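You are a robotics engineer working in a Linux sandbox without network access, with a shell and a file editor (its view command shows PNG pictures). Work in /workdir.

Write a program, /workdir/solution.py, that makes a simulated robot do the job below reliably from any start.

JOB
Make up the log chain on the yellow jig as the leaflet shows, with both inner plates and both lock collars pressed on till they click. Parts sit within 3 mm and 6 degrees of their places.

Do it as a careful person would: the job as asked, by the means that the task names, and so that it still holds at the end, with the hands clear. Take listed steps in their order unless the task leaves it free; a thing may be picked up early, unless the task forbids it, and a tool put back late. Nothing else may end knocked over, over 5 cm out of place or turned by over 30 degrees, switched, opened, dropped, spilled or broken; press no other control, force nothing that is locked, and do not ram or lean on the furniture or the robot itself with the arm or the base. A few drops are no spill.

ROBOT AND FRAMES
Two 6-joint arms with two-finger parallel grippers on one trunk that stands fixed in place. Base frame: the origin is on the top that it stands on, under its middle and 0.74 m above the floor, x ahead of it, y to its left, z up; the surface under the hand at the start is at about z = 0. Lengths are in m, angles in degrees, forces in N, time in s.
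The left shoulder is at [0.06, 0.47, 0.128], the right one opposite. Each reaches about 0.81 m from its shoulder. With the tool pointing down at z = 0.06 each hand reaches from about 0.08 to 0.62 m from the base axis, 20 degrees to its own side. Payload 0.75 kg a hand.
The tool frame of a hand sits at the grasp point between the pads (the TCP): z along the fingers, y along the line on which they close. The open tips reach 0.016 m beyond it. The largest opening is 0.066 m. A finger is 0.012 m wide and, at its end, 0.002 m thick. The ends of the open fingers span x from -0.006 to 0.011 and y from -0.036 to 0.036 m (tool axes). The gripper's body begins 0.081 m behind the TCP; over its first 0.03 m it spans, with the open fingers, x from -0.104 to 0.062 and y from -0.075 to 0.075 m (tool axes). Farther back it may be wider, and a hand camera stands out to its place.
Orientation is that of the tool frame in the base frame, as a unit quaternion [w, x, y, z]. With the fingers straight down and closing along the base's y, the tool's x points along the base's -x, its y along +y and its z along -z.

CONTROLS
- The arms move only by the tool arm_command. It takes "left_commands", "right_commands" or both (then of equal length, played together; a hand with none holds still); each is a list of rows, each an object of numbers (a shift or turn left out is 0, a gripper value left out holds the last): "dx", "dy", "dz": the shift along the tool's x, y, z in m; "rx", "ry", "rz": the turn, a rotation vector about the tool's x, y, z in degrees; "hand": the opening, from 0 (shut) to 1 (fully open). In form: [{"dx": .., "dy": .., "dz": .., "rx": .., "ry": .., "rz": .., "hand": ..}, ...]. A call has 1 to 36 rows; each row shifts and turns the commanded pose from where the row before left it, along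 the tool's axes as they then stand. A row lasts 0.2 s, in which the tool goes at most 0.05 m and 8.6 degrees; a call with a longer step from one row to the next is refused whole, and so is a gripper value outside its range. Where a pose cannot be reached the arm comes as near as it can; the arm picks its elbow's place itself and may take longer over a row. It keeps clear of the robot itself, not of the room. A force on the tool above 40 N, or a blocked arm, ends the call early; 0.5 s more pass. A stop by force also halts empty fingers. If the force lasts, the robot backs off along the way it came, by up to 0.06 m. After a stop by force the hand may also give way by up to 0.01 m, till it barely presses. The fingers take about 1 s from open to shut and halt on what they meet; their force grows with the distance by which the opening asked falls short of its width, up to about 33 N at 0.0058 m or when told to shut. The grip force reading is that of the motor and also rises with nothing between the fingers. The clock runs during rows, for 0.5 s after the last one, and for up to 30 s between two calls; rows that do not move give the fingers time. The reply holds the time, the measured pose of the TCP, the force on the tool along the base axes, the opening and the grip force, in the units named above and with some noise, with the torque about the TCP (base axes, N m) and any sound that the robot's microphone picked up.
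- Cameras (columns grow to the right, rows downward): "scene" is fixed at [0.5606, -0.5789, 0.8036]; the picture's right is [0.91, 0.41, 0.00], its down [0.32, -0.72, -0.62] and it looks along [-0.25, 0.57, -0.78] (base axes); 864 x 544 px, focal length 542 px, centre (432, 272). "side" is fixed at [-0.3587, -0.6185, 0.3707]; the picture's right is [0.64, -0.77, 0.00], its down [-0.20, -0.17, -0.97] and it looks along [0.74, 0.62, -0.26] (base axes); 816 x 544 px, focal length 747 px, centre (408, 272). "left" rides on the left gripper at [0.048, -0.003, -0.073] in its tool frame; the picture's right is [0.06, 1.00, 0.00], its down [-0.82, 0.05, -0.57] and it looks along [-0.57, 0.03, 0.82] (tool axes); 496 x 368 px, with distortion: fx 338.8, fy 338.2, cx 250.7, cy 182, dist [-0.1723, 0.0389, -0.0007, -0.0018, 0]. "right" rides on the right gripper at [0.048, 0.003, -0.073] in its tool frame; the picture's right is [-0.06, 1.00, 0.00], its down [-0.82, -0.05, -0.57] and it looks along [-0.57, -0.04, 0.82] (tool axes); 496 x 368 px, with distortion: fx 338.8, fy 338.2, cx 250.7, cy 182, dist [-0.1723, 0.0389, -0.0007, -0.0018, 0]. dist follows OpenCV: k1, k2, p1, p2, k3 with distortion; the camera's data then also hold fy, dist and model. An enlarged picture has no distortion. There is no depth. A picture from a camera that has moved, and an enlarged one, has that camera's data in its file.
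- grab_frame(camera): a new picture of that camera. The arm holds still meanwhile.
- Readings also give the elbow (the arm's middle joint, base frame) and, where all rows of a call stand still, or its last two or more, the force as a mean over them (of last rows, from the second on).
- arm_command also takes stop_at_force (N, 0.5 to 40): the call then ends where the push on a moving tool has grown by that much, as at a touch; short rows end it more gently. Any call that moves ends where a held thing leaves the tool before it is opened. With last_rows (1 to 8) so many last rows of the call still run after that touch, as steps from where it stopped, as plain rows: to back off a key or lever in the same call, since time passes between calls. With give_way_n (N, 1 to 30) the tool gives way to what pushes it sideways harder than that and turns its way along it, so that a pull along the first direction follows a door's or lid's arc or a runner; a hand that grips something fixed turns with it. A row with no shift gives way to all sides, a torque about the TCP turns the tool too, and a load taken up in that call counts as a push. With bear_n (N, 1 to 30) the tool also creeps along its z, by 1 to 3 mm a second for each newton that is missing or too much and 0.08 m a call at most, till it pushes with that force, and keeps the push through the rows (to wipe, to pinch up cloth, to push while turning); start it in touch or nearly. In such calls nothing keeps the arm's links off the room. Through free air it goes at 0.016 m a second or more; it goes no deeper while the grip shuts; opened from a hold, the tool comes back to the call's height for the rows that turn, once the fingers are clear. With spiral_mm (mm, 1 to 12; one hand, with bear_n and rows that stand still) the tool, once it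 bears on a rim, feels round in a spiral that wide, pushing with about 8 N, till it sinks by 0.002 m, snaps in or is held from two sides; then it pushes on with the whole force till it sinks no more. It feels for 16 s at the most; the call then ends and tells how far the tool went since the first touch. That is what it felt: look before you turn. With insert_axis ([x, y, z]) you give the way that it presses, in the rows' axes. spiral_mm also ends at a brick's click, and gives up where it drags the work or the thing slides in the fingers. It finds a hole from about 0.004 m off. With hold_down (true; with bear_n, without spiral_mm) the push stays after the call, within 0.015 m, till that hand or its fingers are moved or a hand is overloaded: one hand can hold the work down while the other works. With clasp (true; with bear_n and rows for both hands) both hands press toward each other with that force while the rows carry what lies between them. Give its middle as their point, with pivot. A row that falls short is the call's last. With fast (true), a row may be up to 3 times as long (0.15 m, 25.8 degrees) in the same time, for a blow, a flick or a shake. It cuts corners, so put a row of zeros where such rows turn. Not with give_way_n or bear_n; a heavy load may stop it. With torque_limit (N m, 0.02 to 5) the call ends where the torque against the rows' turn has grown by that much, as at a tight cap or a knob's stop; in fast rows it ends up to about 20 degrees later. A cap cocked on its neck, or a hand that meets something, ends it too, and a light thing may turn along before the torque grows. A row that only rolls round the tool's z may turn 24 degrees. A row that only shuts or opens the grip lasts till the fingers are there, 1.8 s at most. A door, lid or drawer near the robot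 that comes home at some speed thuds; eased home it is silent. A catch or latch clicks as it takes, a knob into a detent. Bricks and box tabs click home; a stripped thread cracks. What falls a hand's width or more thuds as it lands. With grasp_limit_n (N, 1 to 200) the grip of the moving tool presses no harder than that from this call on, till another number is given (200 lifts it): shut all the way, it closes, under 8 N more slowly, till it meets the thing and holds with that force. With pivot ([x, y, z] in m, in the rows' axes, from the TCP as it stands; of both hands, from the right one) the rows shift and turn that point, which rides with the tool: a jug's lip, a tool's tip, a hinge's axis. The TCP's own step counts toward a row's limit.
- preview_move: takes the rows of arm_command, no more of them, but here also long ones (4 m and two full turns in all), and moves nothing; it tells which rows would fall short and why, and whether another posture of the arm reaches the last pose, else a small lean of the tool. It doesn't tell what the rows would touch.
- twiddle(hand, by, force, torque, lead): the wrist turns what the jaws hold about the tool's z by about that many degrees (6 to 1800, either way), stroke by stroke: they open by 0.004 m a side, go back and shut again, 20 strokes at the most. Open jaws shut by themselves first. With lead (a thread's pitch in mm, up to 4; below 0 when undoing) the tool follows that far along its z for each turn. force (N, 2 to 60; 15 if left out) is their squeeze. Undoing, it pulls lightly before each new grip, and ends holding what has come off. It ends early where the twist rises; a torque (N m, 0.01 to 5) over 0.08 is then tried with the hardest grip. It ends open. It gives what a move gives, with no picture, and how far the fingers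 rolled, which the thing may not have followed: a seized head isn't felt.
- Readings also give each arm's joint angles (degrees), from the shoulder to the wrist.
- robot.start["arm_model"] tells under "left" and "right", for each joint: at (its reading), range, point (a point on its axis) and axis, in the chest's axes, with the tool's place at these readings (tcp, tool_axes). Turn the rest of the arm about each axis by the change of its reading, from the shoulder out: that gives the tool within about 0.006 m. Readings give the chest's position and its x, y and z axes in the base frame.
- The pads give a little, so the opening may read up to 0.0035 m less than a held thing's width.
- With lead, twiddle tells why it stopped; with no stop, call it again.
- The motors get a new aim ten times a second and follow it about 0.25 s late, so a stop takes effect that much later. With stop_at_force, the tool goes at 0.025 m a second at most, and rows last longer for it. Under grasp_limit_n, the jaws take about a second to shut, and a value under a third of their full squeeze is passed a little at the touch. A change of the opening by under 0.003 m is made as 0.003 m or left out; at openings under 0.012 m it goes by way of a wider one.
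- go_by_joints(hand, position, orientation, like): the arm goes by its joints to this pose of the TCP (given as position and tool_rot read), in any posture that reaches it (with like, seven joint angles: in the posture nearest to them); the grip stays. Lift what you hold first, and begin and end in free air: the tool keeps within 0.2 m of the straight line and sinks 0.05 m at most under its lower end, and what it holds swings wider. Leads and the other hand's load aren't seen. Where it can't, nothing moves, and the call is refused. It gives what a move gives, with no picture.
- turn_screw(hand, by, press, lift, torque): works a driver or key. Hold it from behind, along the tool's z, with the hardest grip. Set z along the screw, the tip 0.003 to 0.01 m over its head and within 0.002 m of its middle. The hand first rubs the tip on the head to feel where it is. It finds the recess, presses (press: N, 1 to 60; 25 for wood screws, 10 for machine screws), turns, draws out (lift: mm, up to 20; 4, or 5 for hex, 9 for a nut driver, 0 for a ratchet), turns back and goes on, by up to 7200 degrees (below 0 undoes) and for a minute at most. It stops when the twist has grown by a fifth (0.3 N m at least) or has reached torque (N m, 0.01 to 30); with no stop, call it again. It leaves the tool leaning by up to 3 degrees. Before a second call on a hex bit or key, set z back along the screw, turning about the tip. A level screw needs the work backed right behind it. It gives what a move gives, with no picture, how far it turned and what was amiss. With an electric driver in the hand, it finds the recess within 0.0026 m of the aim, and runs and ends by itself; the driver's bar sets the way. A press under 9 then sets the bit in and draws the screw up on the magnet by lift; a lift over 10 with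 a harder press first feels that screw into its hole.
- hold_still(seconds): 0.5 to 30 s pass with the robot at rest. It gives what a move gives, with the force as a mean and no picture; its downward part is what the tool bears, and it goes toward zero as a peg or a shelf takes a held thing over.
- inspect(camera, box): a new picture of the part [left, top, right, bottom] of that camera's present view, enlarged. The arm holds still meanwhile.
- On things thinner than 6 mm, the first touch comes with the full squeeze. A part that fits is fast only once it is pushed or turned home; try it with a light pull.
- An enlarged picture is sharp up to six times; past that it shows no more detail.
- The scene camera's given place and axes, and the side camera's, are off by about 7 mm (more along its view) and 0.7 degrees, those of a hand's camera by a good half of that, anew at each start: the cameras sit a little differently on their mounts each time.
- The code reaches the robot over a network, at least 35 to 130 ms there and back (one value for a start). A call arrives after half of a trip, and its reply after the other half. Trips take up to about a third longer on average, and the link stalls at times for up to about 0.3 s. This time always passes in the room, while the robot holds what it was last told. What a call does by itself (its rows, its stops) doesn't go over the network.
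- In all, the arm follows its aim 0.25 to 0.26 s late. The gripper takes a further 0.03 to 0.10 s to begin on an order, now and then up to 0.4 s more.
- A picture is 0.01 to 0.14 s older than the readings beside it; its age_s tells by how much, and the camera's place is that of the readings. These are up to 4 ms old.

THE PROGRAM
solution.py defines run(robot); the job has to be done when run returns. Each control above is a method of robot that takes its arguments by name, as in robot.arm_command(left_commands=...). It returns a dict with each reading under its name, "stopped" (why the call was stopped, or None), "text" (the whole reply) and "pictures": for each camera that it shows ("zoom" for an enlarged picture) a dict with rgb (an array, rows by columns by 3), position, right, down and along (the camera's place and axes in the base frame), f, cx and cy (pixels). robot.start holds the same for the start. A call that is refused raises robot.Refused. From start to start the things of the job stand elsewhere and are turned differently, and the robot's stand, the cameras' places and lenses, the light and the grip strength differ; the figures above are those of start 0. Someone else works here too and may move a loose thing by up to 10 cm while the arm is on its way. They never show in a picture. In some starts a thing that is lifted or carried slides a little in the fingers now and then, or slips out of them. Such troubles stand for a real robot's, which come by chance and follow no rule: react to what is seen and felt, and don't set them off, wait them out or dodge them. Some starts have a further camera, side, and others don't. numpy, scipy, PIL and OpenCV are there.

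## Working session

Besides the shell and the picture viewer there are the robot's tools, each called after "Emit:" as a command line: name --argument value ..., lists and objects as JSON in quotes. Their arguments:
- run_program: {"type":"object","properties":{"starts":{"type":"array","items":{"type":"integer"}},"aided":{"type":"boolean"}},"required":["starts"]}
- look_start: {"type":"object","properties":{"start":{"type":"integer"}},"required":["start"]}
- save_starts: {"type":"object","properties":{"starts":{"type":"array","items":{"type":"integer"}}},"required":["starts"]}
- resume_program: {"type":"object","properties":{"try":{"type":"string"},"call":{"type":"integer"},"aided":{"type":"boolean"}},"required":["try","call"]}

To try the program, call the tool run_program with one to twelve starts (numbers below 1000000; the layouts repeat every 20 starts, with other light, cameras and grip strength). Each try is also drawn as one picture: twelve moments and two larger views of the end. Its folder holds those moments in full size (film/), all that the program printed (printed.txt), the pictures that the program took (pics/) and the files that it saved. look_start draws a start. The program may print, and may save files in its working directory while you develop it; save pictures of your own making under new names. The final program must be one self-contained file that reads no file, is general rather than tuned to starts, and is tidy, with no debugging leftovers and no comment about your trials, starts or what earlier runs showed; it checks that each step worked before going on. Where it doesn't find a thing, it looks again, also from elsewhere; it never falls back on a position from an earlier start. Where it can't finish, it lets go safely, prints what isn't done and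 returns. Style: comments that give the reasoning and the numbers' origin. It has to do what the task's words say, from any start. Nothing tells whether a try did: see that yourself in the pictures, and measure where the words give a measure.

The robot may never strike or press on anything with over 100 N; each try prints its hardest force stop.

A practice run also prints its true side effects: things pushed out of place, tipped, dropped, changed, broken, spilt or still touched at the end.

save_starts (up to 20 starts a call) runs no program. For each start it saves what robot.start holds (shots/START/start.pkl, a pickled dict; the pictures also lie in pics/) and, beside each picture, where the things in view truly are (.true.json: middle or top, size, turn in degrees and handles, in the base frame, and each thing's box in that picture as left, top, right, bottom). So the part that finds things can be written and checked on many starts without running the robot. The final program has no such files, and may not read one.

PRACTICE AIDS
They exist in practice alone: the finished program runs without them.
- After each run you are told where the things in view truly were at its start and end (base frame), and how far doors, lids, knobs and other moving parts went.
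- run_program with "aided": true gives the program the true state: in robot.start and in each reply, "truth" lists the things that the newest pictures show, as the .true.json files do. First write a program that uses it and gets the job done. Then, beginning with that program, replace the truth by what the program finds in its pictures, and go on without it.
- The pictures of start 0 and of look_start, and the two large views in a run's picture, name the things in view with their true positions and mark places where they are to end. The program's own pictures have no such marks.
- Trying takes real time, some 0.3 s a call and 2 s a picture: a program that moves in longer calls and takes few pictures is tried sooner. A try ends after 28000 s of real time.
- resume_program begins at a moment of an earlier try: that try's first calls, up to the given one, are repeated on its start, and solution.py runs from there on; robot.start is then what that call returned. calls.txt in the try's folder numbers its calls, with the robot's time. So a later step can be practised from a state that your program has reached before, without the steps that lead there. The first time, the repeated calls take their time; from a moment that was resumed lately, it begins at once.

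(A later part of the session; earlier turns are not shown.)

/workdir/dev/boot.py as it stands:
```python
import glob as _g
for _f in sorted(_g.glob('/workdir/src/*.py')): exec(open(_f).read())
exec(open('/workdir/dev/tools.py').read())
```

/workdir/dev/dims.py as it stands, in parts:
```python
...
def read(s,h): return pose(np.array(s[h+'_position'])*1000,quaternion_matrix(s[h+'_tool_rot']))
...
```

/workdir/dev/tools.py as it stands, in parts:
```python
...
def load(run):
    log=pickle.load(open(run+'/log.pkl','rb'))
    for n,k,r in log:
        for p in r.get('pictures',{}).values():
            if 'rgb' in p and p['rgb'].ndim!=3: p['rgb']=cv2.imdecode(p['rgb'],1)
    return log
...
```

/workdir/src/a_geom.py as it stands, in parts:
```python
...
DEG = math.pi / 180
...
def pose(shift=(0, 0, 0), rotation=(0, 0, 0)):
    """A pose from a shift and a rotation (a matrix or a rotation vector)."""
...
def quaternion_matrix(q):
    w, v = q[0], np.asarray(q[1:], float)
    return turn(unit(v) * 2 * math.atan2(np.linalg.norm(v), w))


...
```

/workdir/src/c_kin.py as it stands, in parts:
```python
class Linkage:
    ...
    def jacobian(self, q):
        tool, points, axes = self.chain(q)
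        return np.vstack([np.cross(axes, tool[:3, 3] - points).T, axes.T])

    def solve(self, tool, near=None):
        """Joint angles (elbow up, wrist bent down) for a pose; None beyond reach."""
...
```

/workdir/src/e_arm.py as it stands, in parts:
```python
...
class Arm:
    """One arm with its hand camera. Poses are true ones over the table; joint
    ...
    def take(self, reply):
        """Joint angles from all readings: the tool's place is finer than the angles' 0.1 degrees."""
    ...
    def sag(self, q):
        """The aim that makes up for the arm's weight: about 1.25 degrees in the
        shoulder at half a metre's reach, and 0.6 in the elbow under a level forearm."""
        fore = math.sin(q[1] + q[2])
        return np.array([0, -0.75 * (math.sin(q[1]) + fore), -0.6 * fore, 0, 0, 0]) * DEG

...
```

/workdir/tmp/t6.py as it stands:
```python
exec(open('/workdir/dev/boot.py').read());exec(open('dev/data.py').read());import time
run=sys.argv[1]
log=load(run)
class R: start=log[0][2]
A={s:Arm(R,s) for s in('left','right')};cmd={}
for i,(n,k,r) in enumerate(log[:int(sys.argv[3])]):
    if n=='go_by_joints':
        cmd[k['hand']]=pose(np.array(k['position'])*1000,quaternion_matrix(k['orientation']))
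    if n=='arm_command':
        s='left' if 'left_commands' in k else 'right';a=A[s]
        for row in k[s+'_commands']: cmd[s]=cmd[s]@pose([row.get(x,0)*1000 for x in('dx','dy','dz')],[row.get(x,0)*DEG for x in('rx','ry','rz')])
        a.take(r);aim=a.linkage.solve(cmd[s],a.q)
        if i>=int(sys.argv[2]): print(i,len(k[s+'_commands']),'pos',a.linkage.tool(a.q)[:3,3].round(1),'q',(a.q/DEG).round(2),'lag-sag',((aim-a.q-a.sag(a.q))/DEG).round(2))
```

View /workdir/start0/pics/000_scene.png

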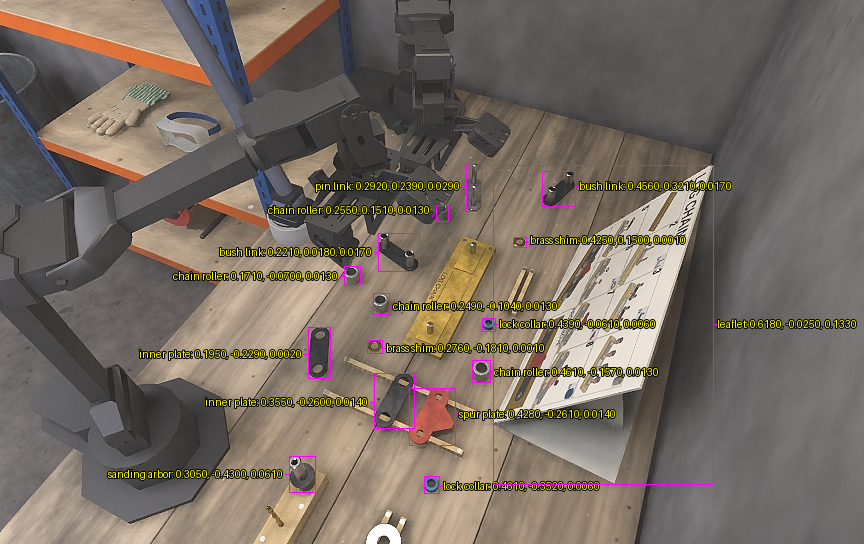

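```bash
cd /workdir && head -70 runs/015_start8/trace.txt; echo ------; head -60 runs/015_start19/trace.txt
```

```text
24 37s calibrated left 16 1.55
57 86s calibrated right 18 1.29
80 105s === advance pin link 1
80 105s grip 0.74 left [240. 132.  29.] lean 0 partlean 0 gap 41.60 tips 0.00 q [-62.  27. 100.  -3.  50.  25.] cpu 0.04
82 167s  close [('pin li', 0.81, 239.8, 131.4, 28.5, 0)]
82 167s grip 0.57 left [240. 131.  29.] lean 0 partlean 0 gap 41.60 tips -0.00 q [-62.  27. 100.  -3.  50.  25.] cpu 0.01
85 174s  settle 0.50
90 179s  lower short 0.83 miss 0.83 F [-1.   2.8 13.2]
91 180s  gap 0 -> 31.50 32.8
93 182s  in hand 0.74 [ 5.24  0.09 15.74] [ -0.34  -0.1  -57.29] gap 31.50
93 182s placing (np.float64(0.66), array([355.,  23.,  12.]))
95 187s  settle 3.41
96 187s  in hand 0.74 [ 5.17  0.1  15.76] [ -0.28  -0.07 -57.3 ] gap 31.50
96 187s  chain 0.69 [] drift [ 0.41 -0.03  0.19] [ 0.06  0.08 -0.11]
96 187s  sight off [ 2.49 -0.95 16.99  2.64 -0.96 16.22]
101 203s  settle 0.39
102 203s  in hand 0.75 [ 5.22  0.11 15.72] [ -0.3   -0.08 -57.29] gap 31.50
102 203s  chain 0.67 [] drift [0.36 0.04 0.21] [-0.04 -0.02 -0.04]
102 203s  sight off [-0.17 -0.17  5.91 -0.21 -0.17  5.89]
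105 206s  lower short 1.81 miss 1.20 F [-0.1  0.7 -0.4]
105 206s !!! setback it stops 6 mm over its seat
106 208s === advance pin link 1
106 208s placing (np.float64(0.66), array([355.,  23.,  12.]))
108 212s  settle 3.30
109 212s  in hand 0.73 [ 5.15  0.07 15.77] [ -0.26  -0.02 -57.3 ] gap 31.50
109 212s  chain 0.68 [] drift [ 0.51 -0.14  0.22] [ 0.07  0.07 -0.1 ]
109 212s  sight off [ 2.32 -0.27 16.1   2.46 -0.27 15.38]
113 224s  settle 0.30
114 224s  in hand 0.72 [ 5.19  0.12 15.71] [ -0.27  -0.08 -57.3 ] gap 31.50
114 224s  chain 0.68 [] drift [ 0.33 -0.09 -0.09] [-0.02  0.01 -0.06]
114 224s  sight off [ 0.14 -0.65  7.14  0.16 -0.65  7.19]
118 236s  settle 0.67
119 236s  in hand 0.72 [ 5.2   0.13 15.74] [ -0.29  -0.09 -57.29] gap 31.50
119 236s  chain 0.69 [] drift [ 0.23  0.24 -0.01] [-0.01 -0.01 -0.06]
119 236s  sight off [-0.18 -1.12  7.65 -0.55 -1.12  7.67]
120 240s  settle 0.24
121 240s  in hand 0.75 [ 5.19  0.11 15.75] [ -0.28  -0.08 -57.3 ] gap 31.50
121 240s  chain 0.68 [] drift [0.35 0.04 0.09] [-0.03 -0.02 -0.04]
121 240s  sight off [-0.23 -0.11  6.56 -0.59 -0.11  6.66]
125 244s  lower short 0.70 miss 0.28 F [ 2.1 -1.6  4.1]
125 244s !!! setback it stops 5 mm over its seat
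126 246s === advance pin link 1
126 246s placing (np.float64(0.65), array([355.,  23.,  12.]))
128 250s  settle 2.44
129 250s  in hand 0.73 [ 5.18  0.13 15.77] [ -0.3   -0.1  -57.29] gap 31.50
129 250s  chain 0.71 [] drift [0.49 0.13 0.18] [ 0.07  0.03 -0.11]
129 250s  sight off [ 1.4  -1.19 16.47  1.52 -1.19 15.72]
131 256s  settle 0.37
132 256s  in hand 0.71 [ 5.21  0.1  15.76] [ -0.31  -0.07 -57.29] gap 31.50
132 256s  chain 0.69 [] drift [0.18 0.11 0.15] [-0.03 -0.05 -0.05]
132 256s  sight off [-0.25 -0.13  6.51 -0.13 -0.13  6.54]
137 261s  lower short 0.56 miss 0.45 F [0.7 1.  7.9]
137 261s !!! setback it stops 4 mm over its seat
138 263s === advance pin link 1
138 263s placing (np.float64(0.65), array([355.,  23.,  12.]))
140 267s  settle 2.77
141 267s  in hand 0.73 [ 5.17  0.13 15.77] [ -0.28  -0.09 -57.3 ] gap 31.50
141 267s  chain 0.70 [] drift [ 0.53 -0.03  0.33] [ 0.1  -0.03 -0.09]
141 267s  sight off [ 1.45 -0.18 15.68  1.84 -0.19 14.86]
143 273s  settle 0.32
144 273s  in hand 0.71 [ 5.2   0.11 15.76] [ -0.29  -0.09 -57.29] gap 31.50
144 273s  chain 0.69 [] drift [ 0.19  0.14 -0.24] [-0.04 -0.02 -0.06]
144 273s  sight off [-0.33 -0.29  6.8  -0.36 -0.29  7.09]
149 278s  lower short 0.50 miss 0.30 F [0.  0.5 8. ]
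149 278s !!! setback it stops 5 mm over its seat
150 280s === advance pin link 1
150 280s placing (np.float64(0.65), array([355.,  23.,  12.]))
152 284s  settle 2.01
153 284s  in hand 0.73 [ 5.13  0.13 15.82] [ -0.26  -0.1  -57.3 ] gap 31.50
153 284s  chain 0.69 [] drift [ 0.52 -0.04 -0.09] [ 0.08 -0.01 -0.11]
------
24 38s calibrated left 18 1.87
57 87s calibrated right 18 1.41
80 107s === advance pin link 1
80 107s grip 1.30 left [396. 237.  28.] lean 0 partlean 0 gap 41.60 tips -0.00 q [-33.  31.  94.  -1.  56. -89.] cpu 0.05
82 167s  close [('pin li', 0.71, 395.4, 237.0, 28.5, 0), ('lock c', 0.6, 473.3, 215.4, 6.0, 0), ('roller', -0.27, 360.9, 159.3, 11.4, 0), ('shim', -0.44, 366.5, 156.6, 9.8, 48)]
82 167s grip 1.33 left [395. 237.  29.] lean 0 partlean 0 gap 41.60 tips 0.00 q [-33.  31.  94.  -1.  56. -89.] cpu 0.02
86 176s  settle 1.71
91 181s  lower short 0.92 miss 1.17 F [-1.   0.8 15.1]
92 182s  gap 0 -> 31.40 32.8
94 184s  in hand 0.75 [ 3.61  0.16 15.68] [  0.29  -0.09 -57.29] gap 31.40
94 184s placing (np.float64(1.32), array([358., -31.,  12.]))
96 190s  settle 3.76
97 190s  in hand 0.80 [ 3.35  0.08 15.73] [  0.38  -0.03 -57.29] gap 31.40
97 190s  chain 0.69 [] drift [ 0.22 -0.63 -0.15] [ 0.3  -0.04  0.11]
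97 190s  sight off [ 3.79 -0.76 19.21  4.05 -0.76 17.98]
100 200s  settle 0.51
101 200s  in hand 0.79 [ 3.31  0.09 15.74] [  0.42  -0.02 -57.29] gap 31.40
101 200s  chain 0.67 [] drift [ 0.11 -0.9  -0.22] [ 0.32 -0.16  0.08]
101 200s  sight off [0.33 0.65 6.11 0.22 0.65 6.11]
106 215s  settle 0.31
107 215s  in hand 0.79 [ 3.34  0.08 15.71] [  1.07  -0.04 -57.29] gap 31.40
107 215s  chain 0.68 [] drift [ 0.1  -1.28 -0.11] [ 0.36 -0.09  0.07]
107 215s  sight off [ 0.25 -0.2   6.04  0.31 -0.21  6.52]
111 219s  lower short 0.82 miss 0.89 F [ 4.5 -6.2  6.2]
111 219s !!! setback it stops 5 mm over its seat
112 221s === advance pin link 1
112 221s placing (np.float64(1.2), array([358., -31.,  12.]))
114 225s  settle 2.52
115 225s  in hand 0.80 [ 3.34  0.08 15.72] [  1.07  -0.05 -57.29] gap 31.40
115 225s  chain 0.67 [] drift [ 0.28 -1.05 -0.1 ] [ 0.41 -0.03  0.09]
115 225s  sight off [1.66 2.26 6.26 1.79 2.26 5.83]
118 234s  settle 0.04
119 234s  in hand 0.79 [ 3.34  0.11 15.73] [  1.07  -0.07 -57.29] gap 31.40
119 234s  chain 0.66 [] drift [ 0.47 -0.94 -0.16] [ 0.36 -0.1   0.03]
119 234s  sight off [ 0.63 -0.61  7.39  0.5  -0.6   7.16]
124 250s  settle 0.98
125 250s  in hand 0.83 [ 3.29  0.08 15.73] [  1.71  -0.07 -57.27] gap 31.40
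125 250s  chain 0.68 [] drift [ 0.1  -1.4  -0.06] [ 0.39 -0.12  0.11]
125 250s  sight off [0.31 0.73 4.16 0.43 0.72 4.65]
129 262s  settle 0.44
130 262s  in hand 0.81 [ 3.27  0.1  15.76] [  1.72  -0.09 -57.27] gap 31.40
130 262s  chain 0.68 [] drift [ 0.07 -1.53 -0.01] [ 0.4  -0.12  0.06]
130 262s  sight off [ 0.78 -0.87  7.56  0.8  -0.87  7.16]
131 265s  settle 0.15
132 265s  in hand 0.81 [ 3.28  0.09 15.76] [  1.72  -0.08 -57.27] gap 31.40
132 265s  chain 0.68 [] drift [ 0.06 -1.45 -0.04] [ 0.36 -0.12  0.05]
132 265s  sight off [ 0.59 -0.9   7.68  0.62 -0.9   7.33]
137 281s  settle 0.16
138 281s  in hand 0.82 [ 3.32  0.05 15.74] [  1.7   -0.04 -57.27] gap 31.40
138 281s  chain 0.67 [] drift [ 0.08 -1.43  0.08] [ 0.37 -0.13  0.06]
138 281s  sight off [ 0.42 -0.72  7.1   0.54 -0.72  6.82]
142 285s  lower short 0.88 miss 0.47 F [ 1.7 -1.5  6. ]
142 285s !!! setback it stops 5 mm over its seat
143 287s === advance pin link 1
143 287s placing (np.float64(1.11), array([358., -31.,  12.]))
145 291s  settle 1.78
146 291s  in hand 0.82 [ 3.27  0.08 15.78] [  1.73  -0.06 -57.27] gap 31.40
146 291s  chain 0.69 [] drift [ 0.14 -0.6  -0.08] [ 0.25 -0.07  0.07]
146 291s  sight off [ 1.73  0.59 17.42  1.91  0.58 15.95]
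151 306s  settle 2.05
```

```bash
cd /workdir && OPENBLAS_NUM_THREADS=1 python3 tmp/t6.py runs/015_start8 80 128; sed -n 80,110p runs/015_start8/calls.txt | cut -c1-200
```

```text
81 13 pos [227.6 166.2 125. ] q [-59.64  10.5   99.86  -2.8   66.85  19.55] lag-sag [-0.15  0.64 -0.24 -0.33 -0.37  0.48]
83 5 pos [233.9 125.1  50.8] q [-61.94  23.3   98.66  -3.09  55.04  24.14] lag-sag [-0.23  0.62 -0.35 -0.09 -0.05  0.44]
84 8 pos [236.2 121.7  42.2] q [-61.91  24.41  99.    -3.11  52.79  24.93] lag-sag [-0.28  0.78  0.15 -0.09  0.1  -0.34]
85 8 pos [232.8 123.4  36.3] q [-62.25  25.06  99.33  -3.11  52.78  24.65] lag-sag [-0.22  0.91 -0.03 -0.17  0.2  -0.41]
87 7 pos [232.7 122.8  18.9] q [-62.27  27.08 100.3   -3.28  49.79  24.76] lag-sag [-0.17  0.94  0.13 -0.03 -0.02 -0.45]
88 1 pos [232.7 122.9  18.7] q [-62.27  27.1  100.31  -3.28  49.79  24.76] lag-sag [-0.18  1.08  0.19 -0.03 -0.24 -0.45]
89 1 pos [232.7 122.8  18.7] q [-62.28  27.08 100.35  -3.25  49.71  24.75] lag-sag [-0.16  1.23  0.22 -0.06 -0.36 -0.44]
90 1 pos [232.8 122.9  18.6] q [-62.27  27.09 100.35  -3.27  49.7   24.76] lag-sag [-0.18  1.28  0.24 -0.04 -0.44 -0.45]
91 2 pos [232.7 122.7  18.6] q [-62.35  27.07 100.39  -3.12  49.59  24.64] lag-sag [-0.1   1.31  0.21 -0.19 -0.34 -0.33]
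92 6 pos [231.6 126.1  40.5] q [-62.33  24.22  99.61  -2.78  53.47  24.33] lag-sag [ 0.01 -0.6  -0.83 -0.31  0.2   0.3 ]
94 12 pos [347.4  13.3  58. ] q [-56.69  50.3   52.46  -3.2   73.96  33.44] lag-sag [ 0.26  0.68 -0.04 -0.19 -0.31  0.26]
95 8 pos [352.3  13.7  47.7] q [-56.22  51.1   53.04  -3.25  72.22  34.19] lag-sag [-0.22  0.58  0.45 -0.15 -0.35 -0.48]
97 12 pos [348.2  14.8  37.7] q [-56.52  51.56  54.16  -3.27  71.36  33.56] lag-sag [-0.11  0.96 -0.31 -0.24  0.13 -0.16]
98 12 pos [350.1  13.7  36.7] q [-56.41  52.13  53.3   -3.27  71.76  33.87] lag-sag [-0.11  0.76 -0.2  -0.33  0.21 -0.14]
99 12 pos [349.7  14.1  35.9] q [-56.42  52.16  53.4   -3.29  71.77  34.15] lag-sag [-0.1   0.59 -0.23 -0.37  0.25 -0.42]
100 12 pos [348.9  13.4  38. ] q [-56.43  52.13  53.04  -3.59  72.23  33.74] lag-sag [-0.09  0.38  0.14 -0.15 -0.13 -0.28]
101 12 pos [349.6  14.3  36.4] q [-56.32  52.02  53.58  -3.56  71.65  33.97] lag-sag [-0.19  0.35 -0.14 -0.02  0.17 -0.41]
103 4 pos [348.6  13.8  36.3] q [-56.57  52.02  53.58  -3.19  71.66  33.65] lag-sag [-0.04  0.52  0.01 -0.19 -0.24 -0.18]
104 1 pos [349.5  12.8  36.1] q [-56.57  52.04  53.6   -3.14  71.25  33.65] lag-sag [-0.04  0.66  0.19 -0.24 -0.18 -0.18]
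105 1 pos [349.4  12.8  35.9] q [-56.58  52.07  53.58  -3.15  71.26  33.65] lag-sag [-0.03  0.67  0.24 -0.24 -0.27 -0.17]
106 9 pos [347.4  16.2  88.7] q [-56.53  49.4   48.07  -3.08  80.45  33.55] lag-sag [ 0.01 -0.62 -1.31 -0.05  0.56  0.07]
107 4 pos [350.6  12.8  58.9] q [-56.53  50.35  52.2   -2.94  73.67  33.65] lag-sag [ 0.09  0.64  0.2  -0.4   0.01  0.06]
108 8 pos [352.1  14.5  46.8] q [-56.25  50.98  53.43  -3.09  71.93  34.17] lag-sag [-0.2   0.71  0.04 -0.26 -0.03 -0.44]
110 12 pos [349.1  13.7  37.6] q [-56.5   51.83  53.67  -3.29  71.54  33.87] lag-sag [-0.13  0.84 -0.28 -0.27  0.29 -0.47]
111 12 pos [349.3  12.3  39.4] q [-56.55  52.02  52.97  -3.31  72.05  33.66] lag-sag [-0.03  0.74  0.19 -0.26  0.01 -0.27]
112 12 pos [349.7  14.4  36.8] q [-56.4   52.06  53.41  -3.29  71.87  33.94] lag-sag [-0.06  0.63  0.14 -0.28 -0.   -0.37]
113 12 pos [350.   13.8  37.7] q [-56.41  52.03  53.28  -3.28  71.87  33.86] lag-sag [-0.07  0.58  0.23 -0.3  -0.01 -0.36]
115 12 pos [349.   14.3  36.6] q [-56.44  52.08  53.42  -3.36  71.91  33.87] lag-sag [-0.04  0.49  0.26 -0.26 -0.24 -0.38]
116 12 pos [349.3  13.7  35.8] q [-56.46  52.09  53.56  -3.35  71.54  33.84] lag-sag [-0.02  0.35  0.2  -0.28 -0.05 -0.38]
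117 12 pos [349.7  14.5  36.1] q [-56.36  52.04  53.59  -3.38  71.65  33.94] lag-sag [-0.08  0.21  0.14 -0.25 -0.03 -0.5 ]
118 12 pos [349.5  13.2  38.4] q [-56.45  52.    53.22  -3.39  71.9   33.46] lag-sag [-0.06  0.11  0.45 -0.22 -0.27 -0.14]
120 12 pos [349.5  14.2  37. ] q [-56.4   51.98  53.51  -3.37  71.75  33.48] lag-sag [-0.1   0.03  0.3  -0.24 -0.19 -0.16]
122 4 pos [349.2  14.1  35.1] q [-56.44  52.    53.87  -3.38  71.26  33.47] lag-sag [-0.07  0.26  0.25 -0.24 -0.25 -0.15]
123 1 pos [349.2  14.   34.8] q [-56.44  51.99  53.94  -3.38  71.15  33.47] lag-sag [-0.06  0.34  0.27 -0.24 -0.31 -0.15]
124 1 pos [349.2  14.   34.8] q [-56.44  51.99  53.94  -3.38  71.15  33.47] lag-sag [-0.06  0.4   0.34 -0.24 -0.45 -0.15]
125 1 pos [349.2  14.   34.8] q [-56.44  51.98  53.98  -3.38  71.09  33.47] lag-sag [-0.07  0.48  0.37 -0.24 -0.51 -0.15]
126 9 pos [346.5  17.   87.9] q [-56.49  49.42  48.18  -3.27  80.66  33.45] lag-sag [ 0.11 -0.68 -1.35 -0.08  0.53 -0.05]
127 4 pos [349.8  13.1  59.5] q [-56.52  50.19  52.39  -3.11  73.67  33.43] lag-sag [ 0.08  0.81 -0.01 -0.23  0.04  0.27]
80 135.2 s inspect
81 167.3 s arm_command
82 167.4 s inspect
83 170.0 s arm_command
84 172.2 s arm_command
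85 174.5 s arm_command
86 174.5 s inspect
87 176.6 s arm_command
88 177.4 s arm_command
89 178.2 s arm_command
90 179.0 s arm_command
91 180.2 s arm_command
92 182.0 s arm_command
93 182.1 s inspect
94 185.2 s arm_command
95 187.4 s arm_command
96 187.5 s inspect
97 190.6 s arm_command
98 193.6 s arm_command
99 196.6 s arm_command
100 199.6 s arm_command
101 202.7 s arm_command
102 202.8 s inspect
103 204.3 s arm_command
104 205.1 s arm_command
105 205.9 s arm_command
106 208.3 s arm_command
107 209.8 s arm_command
108 212.0 s arm_command
109 212.1 s inspect
110 215.2 s arm_command
```

```bash
cd /workdir && cat dev/exp3.py dev/exp4.py dev/exp5.py | cut -c1-260; sed -n 1,96p dev/exp_head.py | grep -n "def " ; for r in runs/00[5-9]* runs/01[01]*; do echo $r; head -c 700 $r/printed.txt; done
```

```text
def main(L):
    A={h:Arm(L,h) for h in ('left','right')}
    park={'left':pose([330,420,200],DOWN),'right':pose([330,-420,200],DOWN)}
    for h in A: A[h].go(park[h])
    res=[]
    for h,a in A.items():
        sg=1 if h=='left' else -1
        for r in (150,230,320,420,520):
          for z,yaw,tilt in ((20,0,0),(20,90,0),(20,180,0),(130,0,0),(130,160,0),(280,0,0)):
            if h=='right' and (z,yaw)!=(20,0): continue
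            q0=a.K.solve(pose(a.K.shoulder*[1,1,0]+[r,0,z],DOWN))
            if q0 is None: continue
            q0[5]=yaw*DEG*.95
            cmd,q=a.cmd,a.q
            qs=[a.q+(q0-a.q)*i/6 for i in range(1,7)]+[q0-np.r_[sg*t*DEG,0,0,0,0,0] for t in np.r_[15,30,45,np.arange(56,110,2)]]
            rows=a.rows(qs);a.cmd,a.q=cmd,q
            try: t=L.preview_move(**{h+'_commands':rows})['text']
            except L.Refused as e: t='refused '+str(e)
            print(h,r,z,yaw,t[:260].replace('\n',' | '))
def fuse(K,s,h):
    q=K.angles(s[h+'_joint angles']);T,p,a=K.chain(q);R=read(s,h)
    J=np.vstack([np.cross(a,T[:3,3]-p).T,a.T]);Je=np.cross(a,p[2]-p).T*[1,1,0,0,0,0]
    A=np.vstack([J[:3]/.1,J[3:]/(.08*DEG),Je/.15,np.eye(6)/(.05*DEG)])
    b=np.r_[(R[:3,3]-T[:3,3])/.1,turn_of(R[:3,:3]@T[:3,:3].T)/(.08*DEG),(np.array(s[h+'_elbow'])*1000-p[2])/.15,np.zeros(6)]
    return q+np.linalg.lstsq(A,b,rcond=None)[0]
def quat(R):
    v=turn_of(R);a=np.linalg.norm(v);return [math.cos(a/2),*(unit(v)*math.sin(a/2))]
def main(L):
    h='left';a=Arm(L,h);K=a.K;rng=np.random.default_rng(1);b=Arm(L,'right');b.go(pose([330,-420,200],DOWN))
    band=np.array([.27,.75,.5,.2,.15,.35])*DEG;R=[]
    def now(): return fuse(K,L.s,h)
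    def err(T): 
        d=K.tool(now());return np.r_[d[:3,3]-T[:3,3],turn_of(d[:3,:3]@T[:3,:3].T)/DEG]
    for P in ([300,30,140],[250,250,140],[380,20,140]):
        T=pose(P,turn(Z*rng.uniform(-1,1))@DOWN)
        r=L.go_by_joints(hand=h,position=[x/1000 for x in P],orientation=[float(x) for x in quat(T[:3,:3])],like=L.s[h+'_joint angles'])
        a.cmd=T;a.q=K.solve(T);print('joints',[l for l in r['text'].split('\n') if not l.startswith(('left_','right','chest'))],(a.q-now())/DEG)
        a.send([a.q]*3);print('  still',(a.q-now())/DEG)
        for j in range(6):
            out=[]
            q0=a.q.copy()
            for d in (2,0,-2,0):
                a.send([q0+np.eye(6)[j]*d*DEG]*3);out.append((a.q-now())[j]/DEG)
            print('  lag',j,np.array(out))
        for amp,n,per in ((1.6,14,1),(2.2,18,1),(1.5,9,2)):
            E=[]
            for k in range(5):
                T1=T.copy();T1[:3,3]+=rng.normal(0,3,3);q=K.solve(T1)
                qs=[q+band*amp*(1-i/n)*(-1)**i for i in range(n) for _ in range(per)]+[q]
                a.send(qs);E.append(np.r_[err(T1),(q-now())/DEG])
            print('  dither',amp,n,per,np.mean(E,0),np.std(E,0))
        lag=np.array([band,-band]);E=[]
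        for k in range(6):
            T1=T.copy();T1[:3,3]+=rng.normal(0,3,3);q=K.solve(T1);e=[]
            for it in range(4):
                q0=now();d=q-q0;mv=np.abs(d)>.04*DEG
                c=np.where(mv,q+np.where(d>0,lag[0],lag[1]),a.q);a.send([c]*2);q1=now()
                for j in range(6):
                    if mv[j]:
                        s=0 if d[j]>0 else 1
                        if abs(q1[j]-q0[j])>.05*DEG: lag[s,j]=c[j]-q1[j]
                        else: lag[s,j]+=d[j]*.5
                e.append(err(T1)[:3]);R.append((P,k,it,d/DEG,(q1-q0)/DEG,(c-q1)/DEG))
            E.append(e)
        print('  play rms',np.sqrt((np.array(E)**2).mean(0)).ravel(),lag.ravel()/DEG)
    pickle.dump(R,open('R.pkl','wb'))
def fuse(K,s,h):
    q=K.angles(s[h+'_joint angles']);T,p,a=K.chain(q);R=read(s,h)
    J=np.vstack([np.cross(a,T[:3,3]-p).T,a.T]);Je=np.cross(a,p[2]-p).T*[1,1,0,0,0,0]
    A=np.vstack([J[:3]/.1,J[3:]/(.08*DEG),Je/.15,np.eye(6)/(.05*DEG)])
    b=np.r_[(R[:3,3]-T[:3,3])/.1,turn_of(R[:3,:3]@T[:3,:3].T)/(.08*DEG),(np.array(s[h+'_elbow'])*1000-p[2])/.15,np.zeros(6)]
    return q+np.linalg.lstsq(A,b,rcond=None)[0]
def quat(R):
    v=turn_of(R);a=np.linalg.norm(v);return [math.cos(a/2),*(unit(v)*math.sin(a/2))]
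def main(L):
    h='left';a=Arm(L,h);K=a.K;rng=np.random.default_rng(1);b=Arm(L,'right');b.go(pose([330,-420,200],DOWN));t0=time.time()
    def now(): return fuse(K,L.s,h)
    for P in ([300,30,100],[230,230,100],[370,20,100]):
        T=pose(P,turn(Z*rng.uniform(-1,1))@DOWN);a.go(T,still=2)
        rad=unit((T[:3,3]-K.shoulder)*[1,1,0]);tan=np.cross(Z,rad);B=np.array([rad,tan,Z])
        def err(T1): d=K.tool(now());return np.r_[B@(d[:3,3]-T1[:3,3]),(B@turn_of(d[:3,:3]@T1[:3,:3].T))[2]/DEG]
        for name,up,side,n,pw,still in (('a',24,9,8,2,0),('b',24,0,8,2,0),('c',24,9,14,2,1),('d',24,9,5,1,1)):
            E=[];E2=[]
            for k in range(7):
                T1=T.copy();T1[:3,3]+=rng.normal(0,1.5,3)
                offs=[(Z*up+tan*side)*s for s in (.4,.8,1)]+[(Z*up+tan*side)*s**pw for s in np.linspace(1,0,n+1)[1:]]+[Z*0]*still
                a.send([K.solve(pose(o)@T1) for o in offs]);E.append(err(T1))
                a.send([K.solve(pose(-Z*d)@T1) for d in (1,2.5,4,5.5,6.5,7)]);E2.append(err(pose(-7*Z)@T1)-E[-1])
            print(P[0],name,np.mean(E,0),'sd',np.std(E,0),'| then',np.mean(E2,0),np.std(E2,0))
    print(time.time()-t0,L.s['clock'])
4:def R_of(q): return Rot.from_quat([q[1],q[2],q[3],q[0]]).as_matrix()
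6:def RZ(a): return Rot.from_euler('z',a,degrees=True).as_matrix()
7:def RY(a): return Rot.from_euler('y',a,degrees=True).as_matrix()
8:def RX(a): return Rot.from_euler('x',a,degrees=True).as_matrix()
9:def rows_to(p,R,p1,R1,hand=None,step=0.045,n=None):
21:    def __init__(s,robot):
23:    def add(s,name,k,r):
26:    def __getattr__(s,name):
27:        def f(**k):
33:    def save(s): pickle.dump(s.log,open('log.pkl','wb'))
34:    def pose(s,h): return np.array(s.s[h+'_position']),R_of(s.s[h+'_tool_rot'])
35:    def show(s,h,tag=''):
38:def run(robot):
45:def R_of(q): return Rot.from_quat([q[1],q[2],q[3],q[0]]).as_matrix()
48:    def __init__(s,start,h):
54:    def fk(s,q,jac=False):
64:    def ik(s,p1,R1,q):
72:def apply(p,R,rows):
78:    def __init__(s,L,h):
80:    def send(s,rows,**k):
86:    def go(s,p1,R1,hand=None,still=1,**k):
88:def proj(pic,P):
93:def box_at(uv,w,W=496,H=368):
runs/005_start1
runs/005_start7
runs/005_start8
STOP stopped in row 18 (left hand): the arm was blocked (upper arm on something outside); the commanded pose is now the measured one
STOP stopped in row 3 (left hand): the arm was blocked; the commanded pose is now the measured one
runs/006_start7
left 150 20 0 left hand would fall short: row 21, 22, 23, 24, 25, 26, 27, 28, 29, 30, 31, 32, 33, 34, 35, 36 (row 21: the arm would meet the robot's body; short by 0.004 m and 2.0 degrees; no clear posture reaches the last pose from here)
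left 150 20 90 left hand would fall short: row 6, 7, 8, 9, 10, 11, 12, 13, 14, 15, 16, 17, 18, 19, 20, 21, 22, 23, 24, 25, 26, 27, 28, 29, 30, 31, 32, 33, 34, 35, 36 (row 6: the arm would meet the robot's body; short by 0.029 m and 11.0 degrees; no clear posture reaches the 
left 150 20 180 left hand would fall short: row 6, 7, 8, 9, 10, 11, 12, 13, 14, 15, 16, 17, 18, 19, 20, 21, 22, 23, 24, 25, 26, 27, 28, 29, 30, 31, 32, 33, 34, 35, 36 (row 6: the arm woruns/007_start7
joints ['clock: 3.5'] [-0.34 -2.16  0.05  0.08 -0.22 -0.63]
  still [-0.33 -2.1  -0.03  0.09 -0.17 -0.63]
  lag 0 [ 0.21 -0.27 -0.17  0.12]
  lag 1 [-0.4  -2.07 -2.24 -0.44]
  lag 2 [ 0.19 -1.32 -1.2  -0.68]
  lag 3 [ 0.01 -0.04 -0.34  0.14]
  lag 4 [ 0.13  0.01 -0.22  0.26]
  lag 5 [-0.01 -0.51 -0.21  0.5 ]
  dither 1.6 14 1 [ -0.78   1.88 -13.15   1.41   0.81  -0.09  -0.04  -1.11  -0.67   0.03   0.15  -0.13] [1.12 0.39 1.4  0.18 0.17 0.13 0.12 0.18 0.16 0.08 0.15 0.07]
  dither 2.2 18 1 [ -0.94   1.69 -13.67   1.54   0.81  -0.03   0.01  -1.23  -0.57  -0.03   0.06  -0.02] [0.86 0.72 1.29 0.14 0.09 0.11 0.11 0.09 0.31 0.08 0.31 0.06]
  dither 1.5 9 2 [ -1.06   2.47 -11.61   1.6    0.79   0.0runs/008_start7
go 3.30 [ 0.   -1.3   1.12 -0.24 -0.68 -0.32] [ 1.71 -1.47 -5.58] [5.2, -7.4, 0.4]
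hold 4.40 [-0.06 -0.96  0.48 -0.08 -0.16 -0.31] [ 1.37 -0.9  -5.93] [4.1, -7.4, 1.1]
hold 5.50 [-0.01 -0.85  0.36 -0.15 -0.04 -0.29] [ 1.19 -0.9  -5.61] [3.8, -7.6, 0.4]
hold 6.60 [-0.   -0.84  0.35 -0.14 -0.04 -0.29] [ 1.1  -0.89 -5.51] [4.8, -8.2, 0.5]
hold 7.70 [-0.01 -0.83  0.35 -0.14 -0.06 -0.29] [ 1.1  -0.82 -5.42] [3.6, -6.2, 1.1]
hold 8.80 [-0.   -0.81  0.36 -0.14 -0.08 -0.29] [ 1.02 -0.83 -5.25] [3.1, -6.3, 1.3]
hold 9.90 [ 0.   -0.79  0.33 -0.16 -0.07 -0.29] [ 1.03 -0.73 -5.19] [3.5, -5.6, -0.2]
hold 11.10 [-0.   -0.78  0.3  -0.17 -0.06 -0.29] [ 1.02 -0.63 -5.26] [2.7, -6.2, 0.1]
hold 12.20 [-0.01 -0runs/009_start7
runs/010_start8
300 a [ 1.79  3.07  2.12 -0.22] sd [0.26 0.25 0.8  0.02] | then [-0.07 -0.56  1.78 -0.01] [0.47 0.18 0.73 0.04]
300 b [ 2.39  0.41  1.75 -0.21] sd [0.36 1.41 1.59 0.01] | then [ 0.24  0.03  2.4  -0.01] [0.34 0.24 0.94 0.02]
300 c [ 2.63  2.49  3.27 -0.23] sd [0.37 0.21 2.64 0.04] | then [ 0.23 -0.32  1.67 -0.  ] [0.36 0.18 1.01 0.05]
300 d [ 2.87  2.62  1.99 -0.25] sd [0.49 0.26 2.5  0.04] | then [ 0.04 -0.23  1.92  0.  ] [0.37 0.28 0.74 0.02]
230 a [ 3.21  1.96  4.91 -0.15] sd [0.31 0.28 0.21 0.02] | then [ 0.07 -0.56 -0.3   0.01] [0.34 0.22 0.36 0.03]
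230 b [ 3.15  0.72  4.77 -0.13] sd [0.31 0.82 0.2  0.04] | then [ 0.26 -0.08  0.26 -0.01] [0.31 0.16 0.28 0.03]
230 c [ 4.51  2.24  4.72 -0.runs/011_start8
[None, None, None]
real 28 cpu 1
Traceback (most recent call last):
  File "solution.py", line 708, in run
    try: main(L)
         ~~~~^^^
  File "solution.py", line 770, in main
    if visit(a,jig.pose[:3,3]+[0,a.outward*20,12],260,[lean,(lean[0]/2,lean[1]/2),(0,0)],lambda q,l:abs(q[5]/DEG-roll*a.outward)-l*2):
               ^^^^^^^^
AttributeError: 'NoneType' object has no attribute 'pose'
```

```bash
cd /workdir && cat runs/007_start7/printed.txt | cut -c1-250; cat runs/010_start8/printed.txt; sed -n 9,40p runs/008_start7/printed.txt; cat runs/009_start7/printed.txt | head -30
```

```text
joints ['clock: 3.5'] [-0.34 -2.16  0.05  0.08 -0.22 -0.63]
  still [-0.33 -2.1  -0.03  0.09 -0.17 -0.63]
  lag 0 [ 0.21 -0.27 -0.17  0.12]
  lag 1 [-0.4  -2.07 -2.24 -0.44]
  lag 2 [ 0.19 -1.32 -1.2  -0.68]
  lag 3 [ 0.01 -0.04 -0.34  0.14]
  lag 4 [ 0.13  0.01 -0.22  0.26]
  lag 5 [-0.01 -0.51 -0.21  0.5 ]
  dither 1.6 14 1 [ -0.78   1.88 -13.15   1.41   0.81  -0.09  -0.04  -1.11  -0.67   0.03   0.15  -0.13] [1.12 0.39 1.4  0.18 0.17 0.13 0.12 0.18 0.16 0.08 0.15 0.07]
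  dither 2.2 18 1 [ -0.94   1.69 -13.67   1.54   0.81  -0.03   0.01  -1.23  -0.57  -0.03   0.06  -0.02] [0.86 0.72 1.29 0.14 0.09 0.11 0.11 0.09 0.31 0.08 0.31 0.06]
  dither 1.5 9 2 [ -1.06   2.47 -11.61   1.6    0.79   0.02  -0.    -1.03  -0.51  -0.06  -0.24   0.02] [0.42 0.46 1.32 0.12 0.15 0.09 0.02 0.15 0.17 0.09 0.11 0.11]
  play rms [0.69 1.21 4.22 0.49 0.62 3.06 0.63 0.98 4.51 0.64 0.43 0.97] [ 0.43 -0.51 -0.26  0.03  0.18  0.17 -0.29 -1.92 -0.98 -0.15 -0.17 -0.13]
joints ['clock: 123.4'] [ 0.33 -1.11 -0.07  0.08 -0.11  0.01]
  still [ 0.31 -1.03 -0.2   0.08 -0.06 -0.06]
  lag 0 [ 0.47 -0.41 -0.4   0.23]
  lag 1 [-0.15 -0.88 -1.1  -0.22]
  lag 2 [-0.22 -1.11 -1.09 -0.48]
  lag 3 [ 0.28 -0.3  -0.15  0.22]
  lag 4 [ 0.27 -0.14 -0.12  0.15]
  lag 5 [ 0.32 -0.57 -0.14  0.31]
  dither 1.6 14 1 [-1.4   2.46 -6.19  0.94  0.72  0.06 -0.06 -0.64 -0.6  -0.06  0.06  0.02] [0.39 0.63 0.75 0.11 0.05 0.15 0.11 0.09 0.15 0.04 0.11 0.06]
  dither 2.2 18 1 [-1.52  2.53 -5.93  0.88  0.71 -0.02 -0.07 -0.57 -0.62 -0.04  0.06 -0.08] [1.06 0.32 0.52 0.13 0.16 0.17 0.16 0.05 0.13 0.05 0.24 0.06]
  dither 1.5 9 2 [-1.09  2.84 -6.69  0.8   0.76 -0.07 -0.24 -0.62 -0.73  0.05  0.25 -0.32] [0.79 0.51 0.5  0.08 0.11 0.13 0.14 0.11 0.1  0.06 0.04 0.05]
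  play rms [0.72 1.46 3.34 0.87 0.93 0.66 1.04 1.41 1.43 0.69 0.43 0.93] [-0.03 -0.38 -0.31  0.02  0.24 -0.13 -0.6  -1.14 -0.86  0.08  0.37 -0.64]
joints ['clock: 243.2'] [-0.31 -0.42 -1.23 -0.1   0.09 -0.18]
  still [-0.29 -0.69 -0.66 -0.14 -0.13 -0.18]
  lag 0 [ 0.19 -0.23  0.02  0.16]
  lag 1 [-0.12 -2.02 -1.86  0.14]
  lag 2 [-1.97 -2.61 -1.82 -1.64]
  lag 3 [ 0.28 -0.14 -0.22 -0.1 ]
  lag 4 [-0.19 -0.49 -0.09  0.23]
  lag 5 [ 0.15 -0.45 -0.26  0.14]
  dither 1.6 14 1 [ -0.47   1.59 -17.01   1.61   1.18   0.02  -0.06  -1.4   -0.68   0.03   0.09  -0.04] [0.96 0.66 3.77 0.19 0.15 0.12 0.13 0.23 0.38 0.06 0.32 0.08]
  dither 2.2 18 1 [ -0.38   1.52 -17.44   1.65   1.25   0.05  -0.08  -1.55  -0.49   0.06  -0.03  -0.02] [0.64 0.66 3.25 0.27 0.14 0.04 0.05 0.19 0.31 0.09 0.25 0.06]
  dither 1.5 9 2 [ -0.85   1.54 -14.96   1.55   1.17  -0.02  -0.04  -1.33  -0.43   0.05  -0.18  -0.05] [0.47 0.67 2.8  0.2  0.18 0.13 0.07 0.35 0.36 0.08 0.27 0.11]
  play rms [0.71 1.13 6.81 0.55 0.76 1.71 1.54 1.04 4.63 1.06 1.67 1.94] [ 0.46 -0.4  -0.74  0.24  0.    0.18 -0.29 -1.99 -1.2  -0.06  0.3  -0.34]
300 a [ 1.79  3.07  2.12 -0.22] sd [0.26 0.25 0.8  0.02] | then [-0.07 -0.56  1.78 -0.01] [0.47 0.18 0.73 0.04]
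300 b [ 2.39  0.41  1.75 -0.21] sd [0.36 1.41 1.59 0.01] | then [ 0.24  0.03  2.4  -0.01] [0.34 0.24 0.94 0.02]
300 c [ 2.63  2.49  3.27 -0.23] sd [0.37 0.21 2.64 0.04] | then [ 0.23 -0.32  1.67 -0.  ] [0.36 0.18 1.01 0.05]
300 d [ 2.87  2.62  1.99 -0.25] sd [0.49 0.26 2.5  0.04] | then [ 0.04 -0.23  1.92  0.  ] [0.37 0.28 0.74 0.02]
230 a [ 3.21  1.96  4.91 -0.15] sd [0.31 0.28 0.21 0.02] | then [ 0.07 -0.56 -0.3   0.01] [0.34 0.22 0.36 0.03]
230 b [ 3.15  0.72  4.77 -0.13] sd [0.31 0.82 0.2  0.04] | then [ 0.26 -0.08  0.26 -0.01] [0.31 0.16 0.28 0.03]
230 c [ 4.51  2.24  4.72 -0.14] sd [0.68 0.45 0.38 0.02] | then [ 0.32 -0.32  0.33  0.01] [0.59 0.29 0.32 0.01]
230 d [ 4.78  2.57  4.83 -0.11] sd [0.3  0.28 0.53 0.03] | then [ 0.23 -0.28  0.09 -0.  ] [0.34 0.28 0.51 0.02]
370 a [ 4.01  3.95 -2.28  0.04] sd [0.46 0.3  4.32 0.03] | then [ 0.03 -0.3  -0.02 -0.01] [0.45 0.17 1.26 0.03]
370 b [ 4.    2.2  -2.4   0.04] sd [0.21 1.2  3.75 0.02] | then [ 0.01 -0.09  0.32 -0.01] [0.48 0.12 1.04 0.02]
370 c [ 4.14  4.18 -3.04  0.03] sd [0.37 0.29 2.95 0.03] | then [-0.13 -0.36  0.06  0.02] [0.39 0.35 1.01 0.03]
370 d [ 3.73  4.49 -0.76  0.02] sd [0.47 0.35 4.1  0.02] | then [-0.17 -0.16 -0.07  0.02] [0.58 0.18 1.68 0.03]
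453.57516837120056 417.1
hold 12.20 [-0.01 -0.77  0.3  -0.17 -0.08 -0.29] [ 1.03 -0.56 -5.18] [3.1, -4.7, 1.1]
hold3 15.80 [ 0.   -0.72  0.29 -0.15 -0.11 -0.29] [ 0.87 -0.51 -4.8 ] [1.9, -4.2, 0.1]
hold3 19.40 [ 0.   -0.6   0.18 -0.1  -0.05 -0.29] [ 0.59 -0.39 -4.34] [1.9, -4.3, 0.8]
hold3 23.00 [ 0.01 -0.56  0.18 -0.1  -0.08 -0.29] [ 0.51 -0.32 -3.97] [3.4, -3.1, -0.2]
zero 23.80 [ 0.01 -0.56  0.18 -0.11 -0.08 -0.21] [ 0.5  -0.32 -3.97] [1.8, -4.2, 0.0]
zero 24.70 [ 0.01 -0.55  0.17 -0.11 -0.04 -0.21] [ 0.53 -0.37 -3.91] [1.4, -3.2, 0.2]
zero 25.50 [ 0.01 -0.53  0.17 -0.09 -0.05 -0.21] [ 0.45 -0.41 -3.72] [1.7, -3.7, 0.4]
zero 26.30 [ 0.01 -0.52  0.18 -0.09 -0.06 -0.21] [ 0.45 -0.42 -3.63] [1.9, -3.0, 0.6]
zero 27.10 [ 0.02 -0.52  0.19 -0.09 -0.07 -0.21] [ 0.37 -0.43 -3.55] [2.3, -2.6, -0.2]
zero 27.90 [ 0.02 -0.52  0.19 -0.09 -0.07 -0.21] [ 0.37 -0.43 -3.55] [0.6, -3.4, -0.3]
zero 28.80 [ 0.02 -0.5   0.18 -0.09 -0.07 -0.21] [ 0.36 -0.42 -3.44] [1.9, -3.0, 0.4]
zero 29.60 [ 0.02 -0.49  0.18 -0.09 -0.08 -0.21] [ 0.37 -0.34 -3.35] [0.8, -3.3, -1.3]
other 30.40 [ 0.05 -0.43  0.11 -0.15 -0.03 -0.2 ] [ 0.25 -0.31 -3.23] [2.3, -2.4, 0.0]
other 31.20 [ 0.05 -0.43  0.11 -0.15 -0.03 -0.2 ] [ 0.25 -0.31 -3.23] [1.2, -2.4, 0.2]
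other 32.10 [ 0.05 -0.41  0.12 -0.15 -0.06 -0.2 ] [ 0.26 -0.24 -2.97] [1.9, -2.7, 0.5]
other 32.90 [ 0.05 -0.41  0.13 -0.15 -0.07 -0.2 ] [ 0.26 -0.25 -2.88] [1.1, -1.7, -0.5]
other 33.70 [ 0.05 -0.4   0.14 -0.14 -0.08 -0.2 ] [ 0.18 -0.26 -2.79] [1.7, -2.0, -0.7]
other 34.50 [ 0.05 -0.4   0.14 -0.14 -0.08 -0.2 ] [ 0.18 -0.26 -2.79] [1.4, -1.9, 0.2]
pitch 35.40 [ 0.05 -0.39  0.14 -0.14  0.01 -0.2 ] [ 0.35 -0.57 -2.7 ] [1.2, -2.0, -0.6]
pitch 36.20 [ 0.06 -0.39  0.15 -0.17  0.16 -0.2 ] [ 0.6  -1.02 -2.67] [2.8, -5.0, 1.4]
pitch 37.00 [ 0.07 -0.35  0.1  -0.17  0.17  0.08] [ 0.51 -0.91 -2.52] [1.3, -0.8, -0.6]
pitch 37.80 [ 0.07 -0.35  0.08 -0.17  0.2   0.08] [ 0.49 -0.93 -2.69] [1.5, -0.3, -1.2]
pitch 38.60 [ 0.05 -0.3  -0.09 -0.11  0.32  0.08] [ 0.4  -0.75 -3.11] [3.8, -4.6, 1.2]
pitch 39.50 [ 0.02 -0.3  -0.1  -0.13  0.41  0.07] [ 0.75 -0.88 -3.12] [2.6, -5.6, 1.1]
pitch 40.30 [ 0.03 -0.28 -0.13 -0.14  0.43  0.07] [ 0.71 -0.78 -3.16] [3.4, -4.5, 1.5]
pitch 41.10 [ 0.03 -0.28 -0.14 -0.14  0.52  0.07] [ 0.79 -1.09 -3.17] [2.6, -5.0, 1.4]
pitch 41.90 [ 0.05 -0.29 -0.31 -0.12  0.53  0.08] [ 0.34 -0.62 -4.18] [2.5, -2.2, 0.3]
pitch 42.80 [ 0.06 -0.28 -0.36 -0.12  0.4   0.08] [-0.03 -0.11 -4.28] [1.2, -2.9, 0.9]
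pitch 43.60 [ 0.05 -0.27 -0.37 -0.11  0.39  0.08] [-0.07 -0.03 -4.29] [1.4, -2.1, -1.1]
pitch 44.50 [ 0.05 -0.26 -0.37 -0.11  0.49  0.08] [ 0.09 -0.32 -4.19] [2.4, -3.8, 0.1]
pitch 45.30 [ 0.03 -0.24 -0.41 -0.14  0.32  0.07] [ 0.02  0.47 -4.22] [1.2, -0.3, -1.1]
pitch 46.10 [ 0.03 -0.24 -0.41 -0.15  0.39  0.07] [ 0.19  0.27 -4.16] [-0.3, 0.5, -0.9]
```

```bash
cd /workdir && cat > tmp/t7.py <<'EOF'
exec(open('/workdir/dev/boot.py').read());exec(open('dev/data.py').read());import time
D=[]
for run in sys.argv[1:]:
  log=pickle.load(open(run+'/log.pkl','rb'))
  for p in log[0][2]['pictures'].values(): p['rgb']=None
  class R: start=log[0][2]
  A={s:Arm(R,s) for s in('left','right')};cmd={}
  for i,(n,k,r) in enumerate(log[:330]):
    if n=='go_by_joints':
        cmd[k['hand']]=pose(np.array(k['position'])*1000,quaternion_matrix(k['orientation']))
    if n=='arm_command':
        if r['stopped'] or 'out of reach' in r['text']: break
        s='left' if 'left_commands' in k else 'right';a=A[s]
        for row in k[s+'_commands']: cmd[s]=cmd[s]@pose([row.get(x,0)*1000 for x in('dx','dy','dz')],[row.get(x,0)*DEG for x in('rx','ry','rz')])
        a.take(r);aim=a.linkage.solve(cmd[s],a.q)
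        J=a.linkage.jacobian(a.q);J[:3]/=1000
        tau=J.T@np.r_[r[s+'_force'],r[s+'_wrist_torque']]
        D.append(np.r_[(aim-a.q)/DEG,a.sag(a.q)/DEG,tau])
D=np.array(D);print(len(D))
for j in range(6):
    A_=np.c_[D[:,j],D[:,6+j],np.ones(len(D))];c=np.linalg.lstsq(A_,D[:,12+j],rcond=None)[0]
    print(j,c,'res',np.std(A_@c-D[:,12+j]).round(3),'of',np.std(D[:,12+j]).round(3))
EOF
OPENBLAS_NUM_THREADS=1 python3 tmp/t7.py runs/015_start8 runs/015_start19;OPENBLAS_NUM_THREADS=1 python3 tmp/t7.py runs/015_start8;OPENBLAS_NUM_THREADS=1 python3 tmp/t7.py runs/015_start19
```

```text
290
0 [-0.36  0.    0.07] res 0.306 of 0.316
1 [-0.15 -0.   -0.5 ] res 1.617 of 1.629
2 [-0.1 -2.1 -2. ] res 1.381 of 1.412
3 [0.01 0.   0.05] res 0.118 of 0.118
4 [ 0.05  0.   -0.29] res 0.873 of 0.877
5 [-0.1  0.   0. ] res 0.036 of 0.046
110
0 [-0.24  0.    0.11] res 0.293 of 0.298
1 [-1.38  0.57 -0.69] res 1.294 of 1.513
2 [-1.67 -5.52 -4.6 ] res 1.04 of 1.253
3 [-0.11  0.    0.04] res 0.113 of 0.114
4 [ 0.06  0.   -0.12] res 0.748 of 0.748
5 [-0.12  0.   -0.  ] res 0.037 of 0.05
180
0 [-0.49  0.    0.03] res 0.31 of 0.325
1 [-0.02  0.07 -0.44] res 1.691 of 1.692
2 [-0.14 -1.76 -2.12] res 1.427 of 1.493
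3 [0.06 0.   0.03] res 0.118 of 0.12
4 [ 0.1   0.   -0.48] res 0.922 of 0.94
5 [-0.09  0.    0.  ] res 0.035 of 0.042
```

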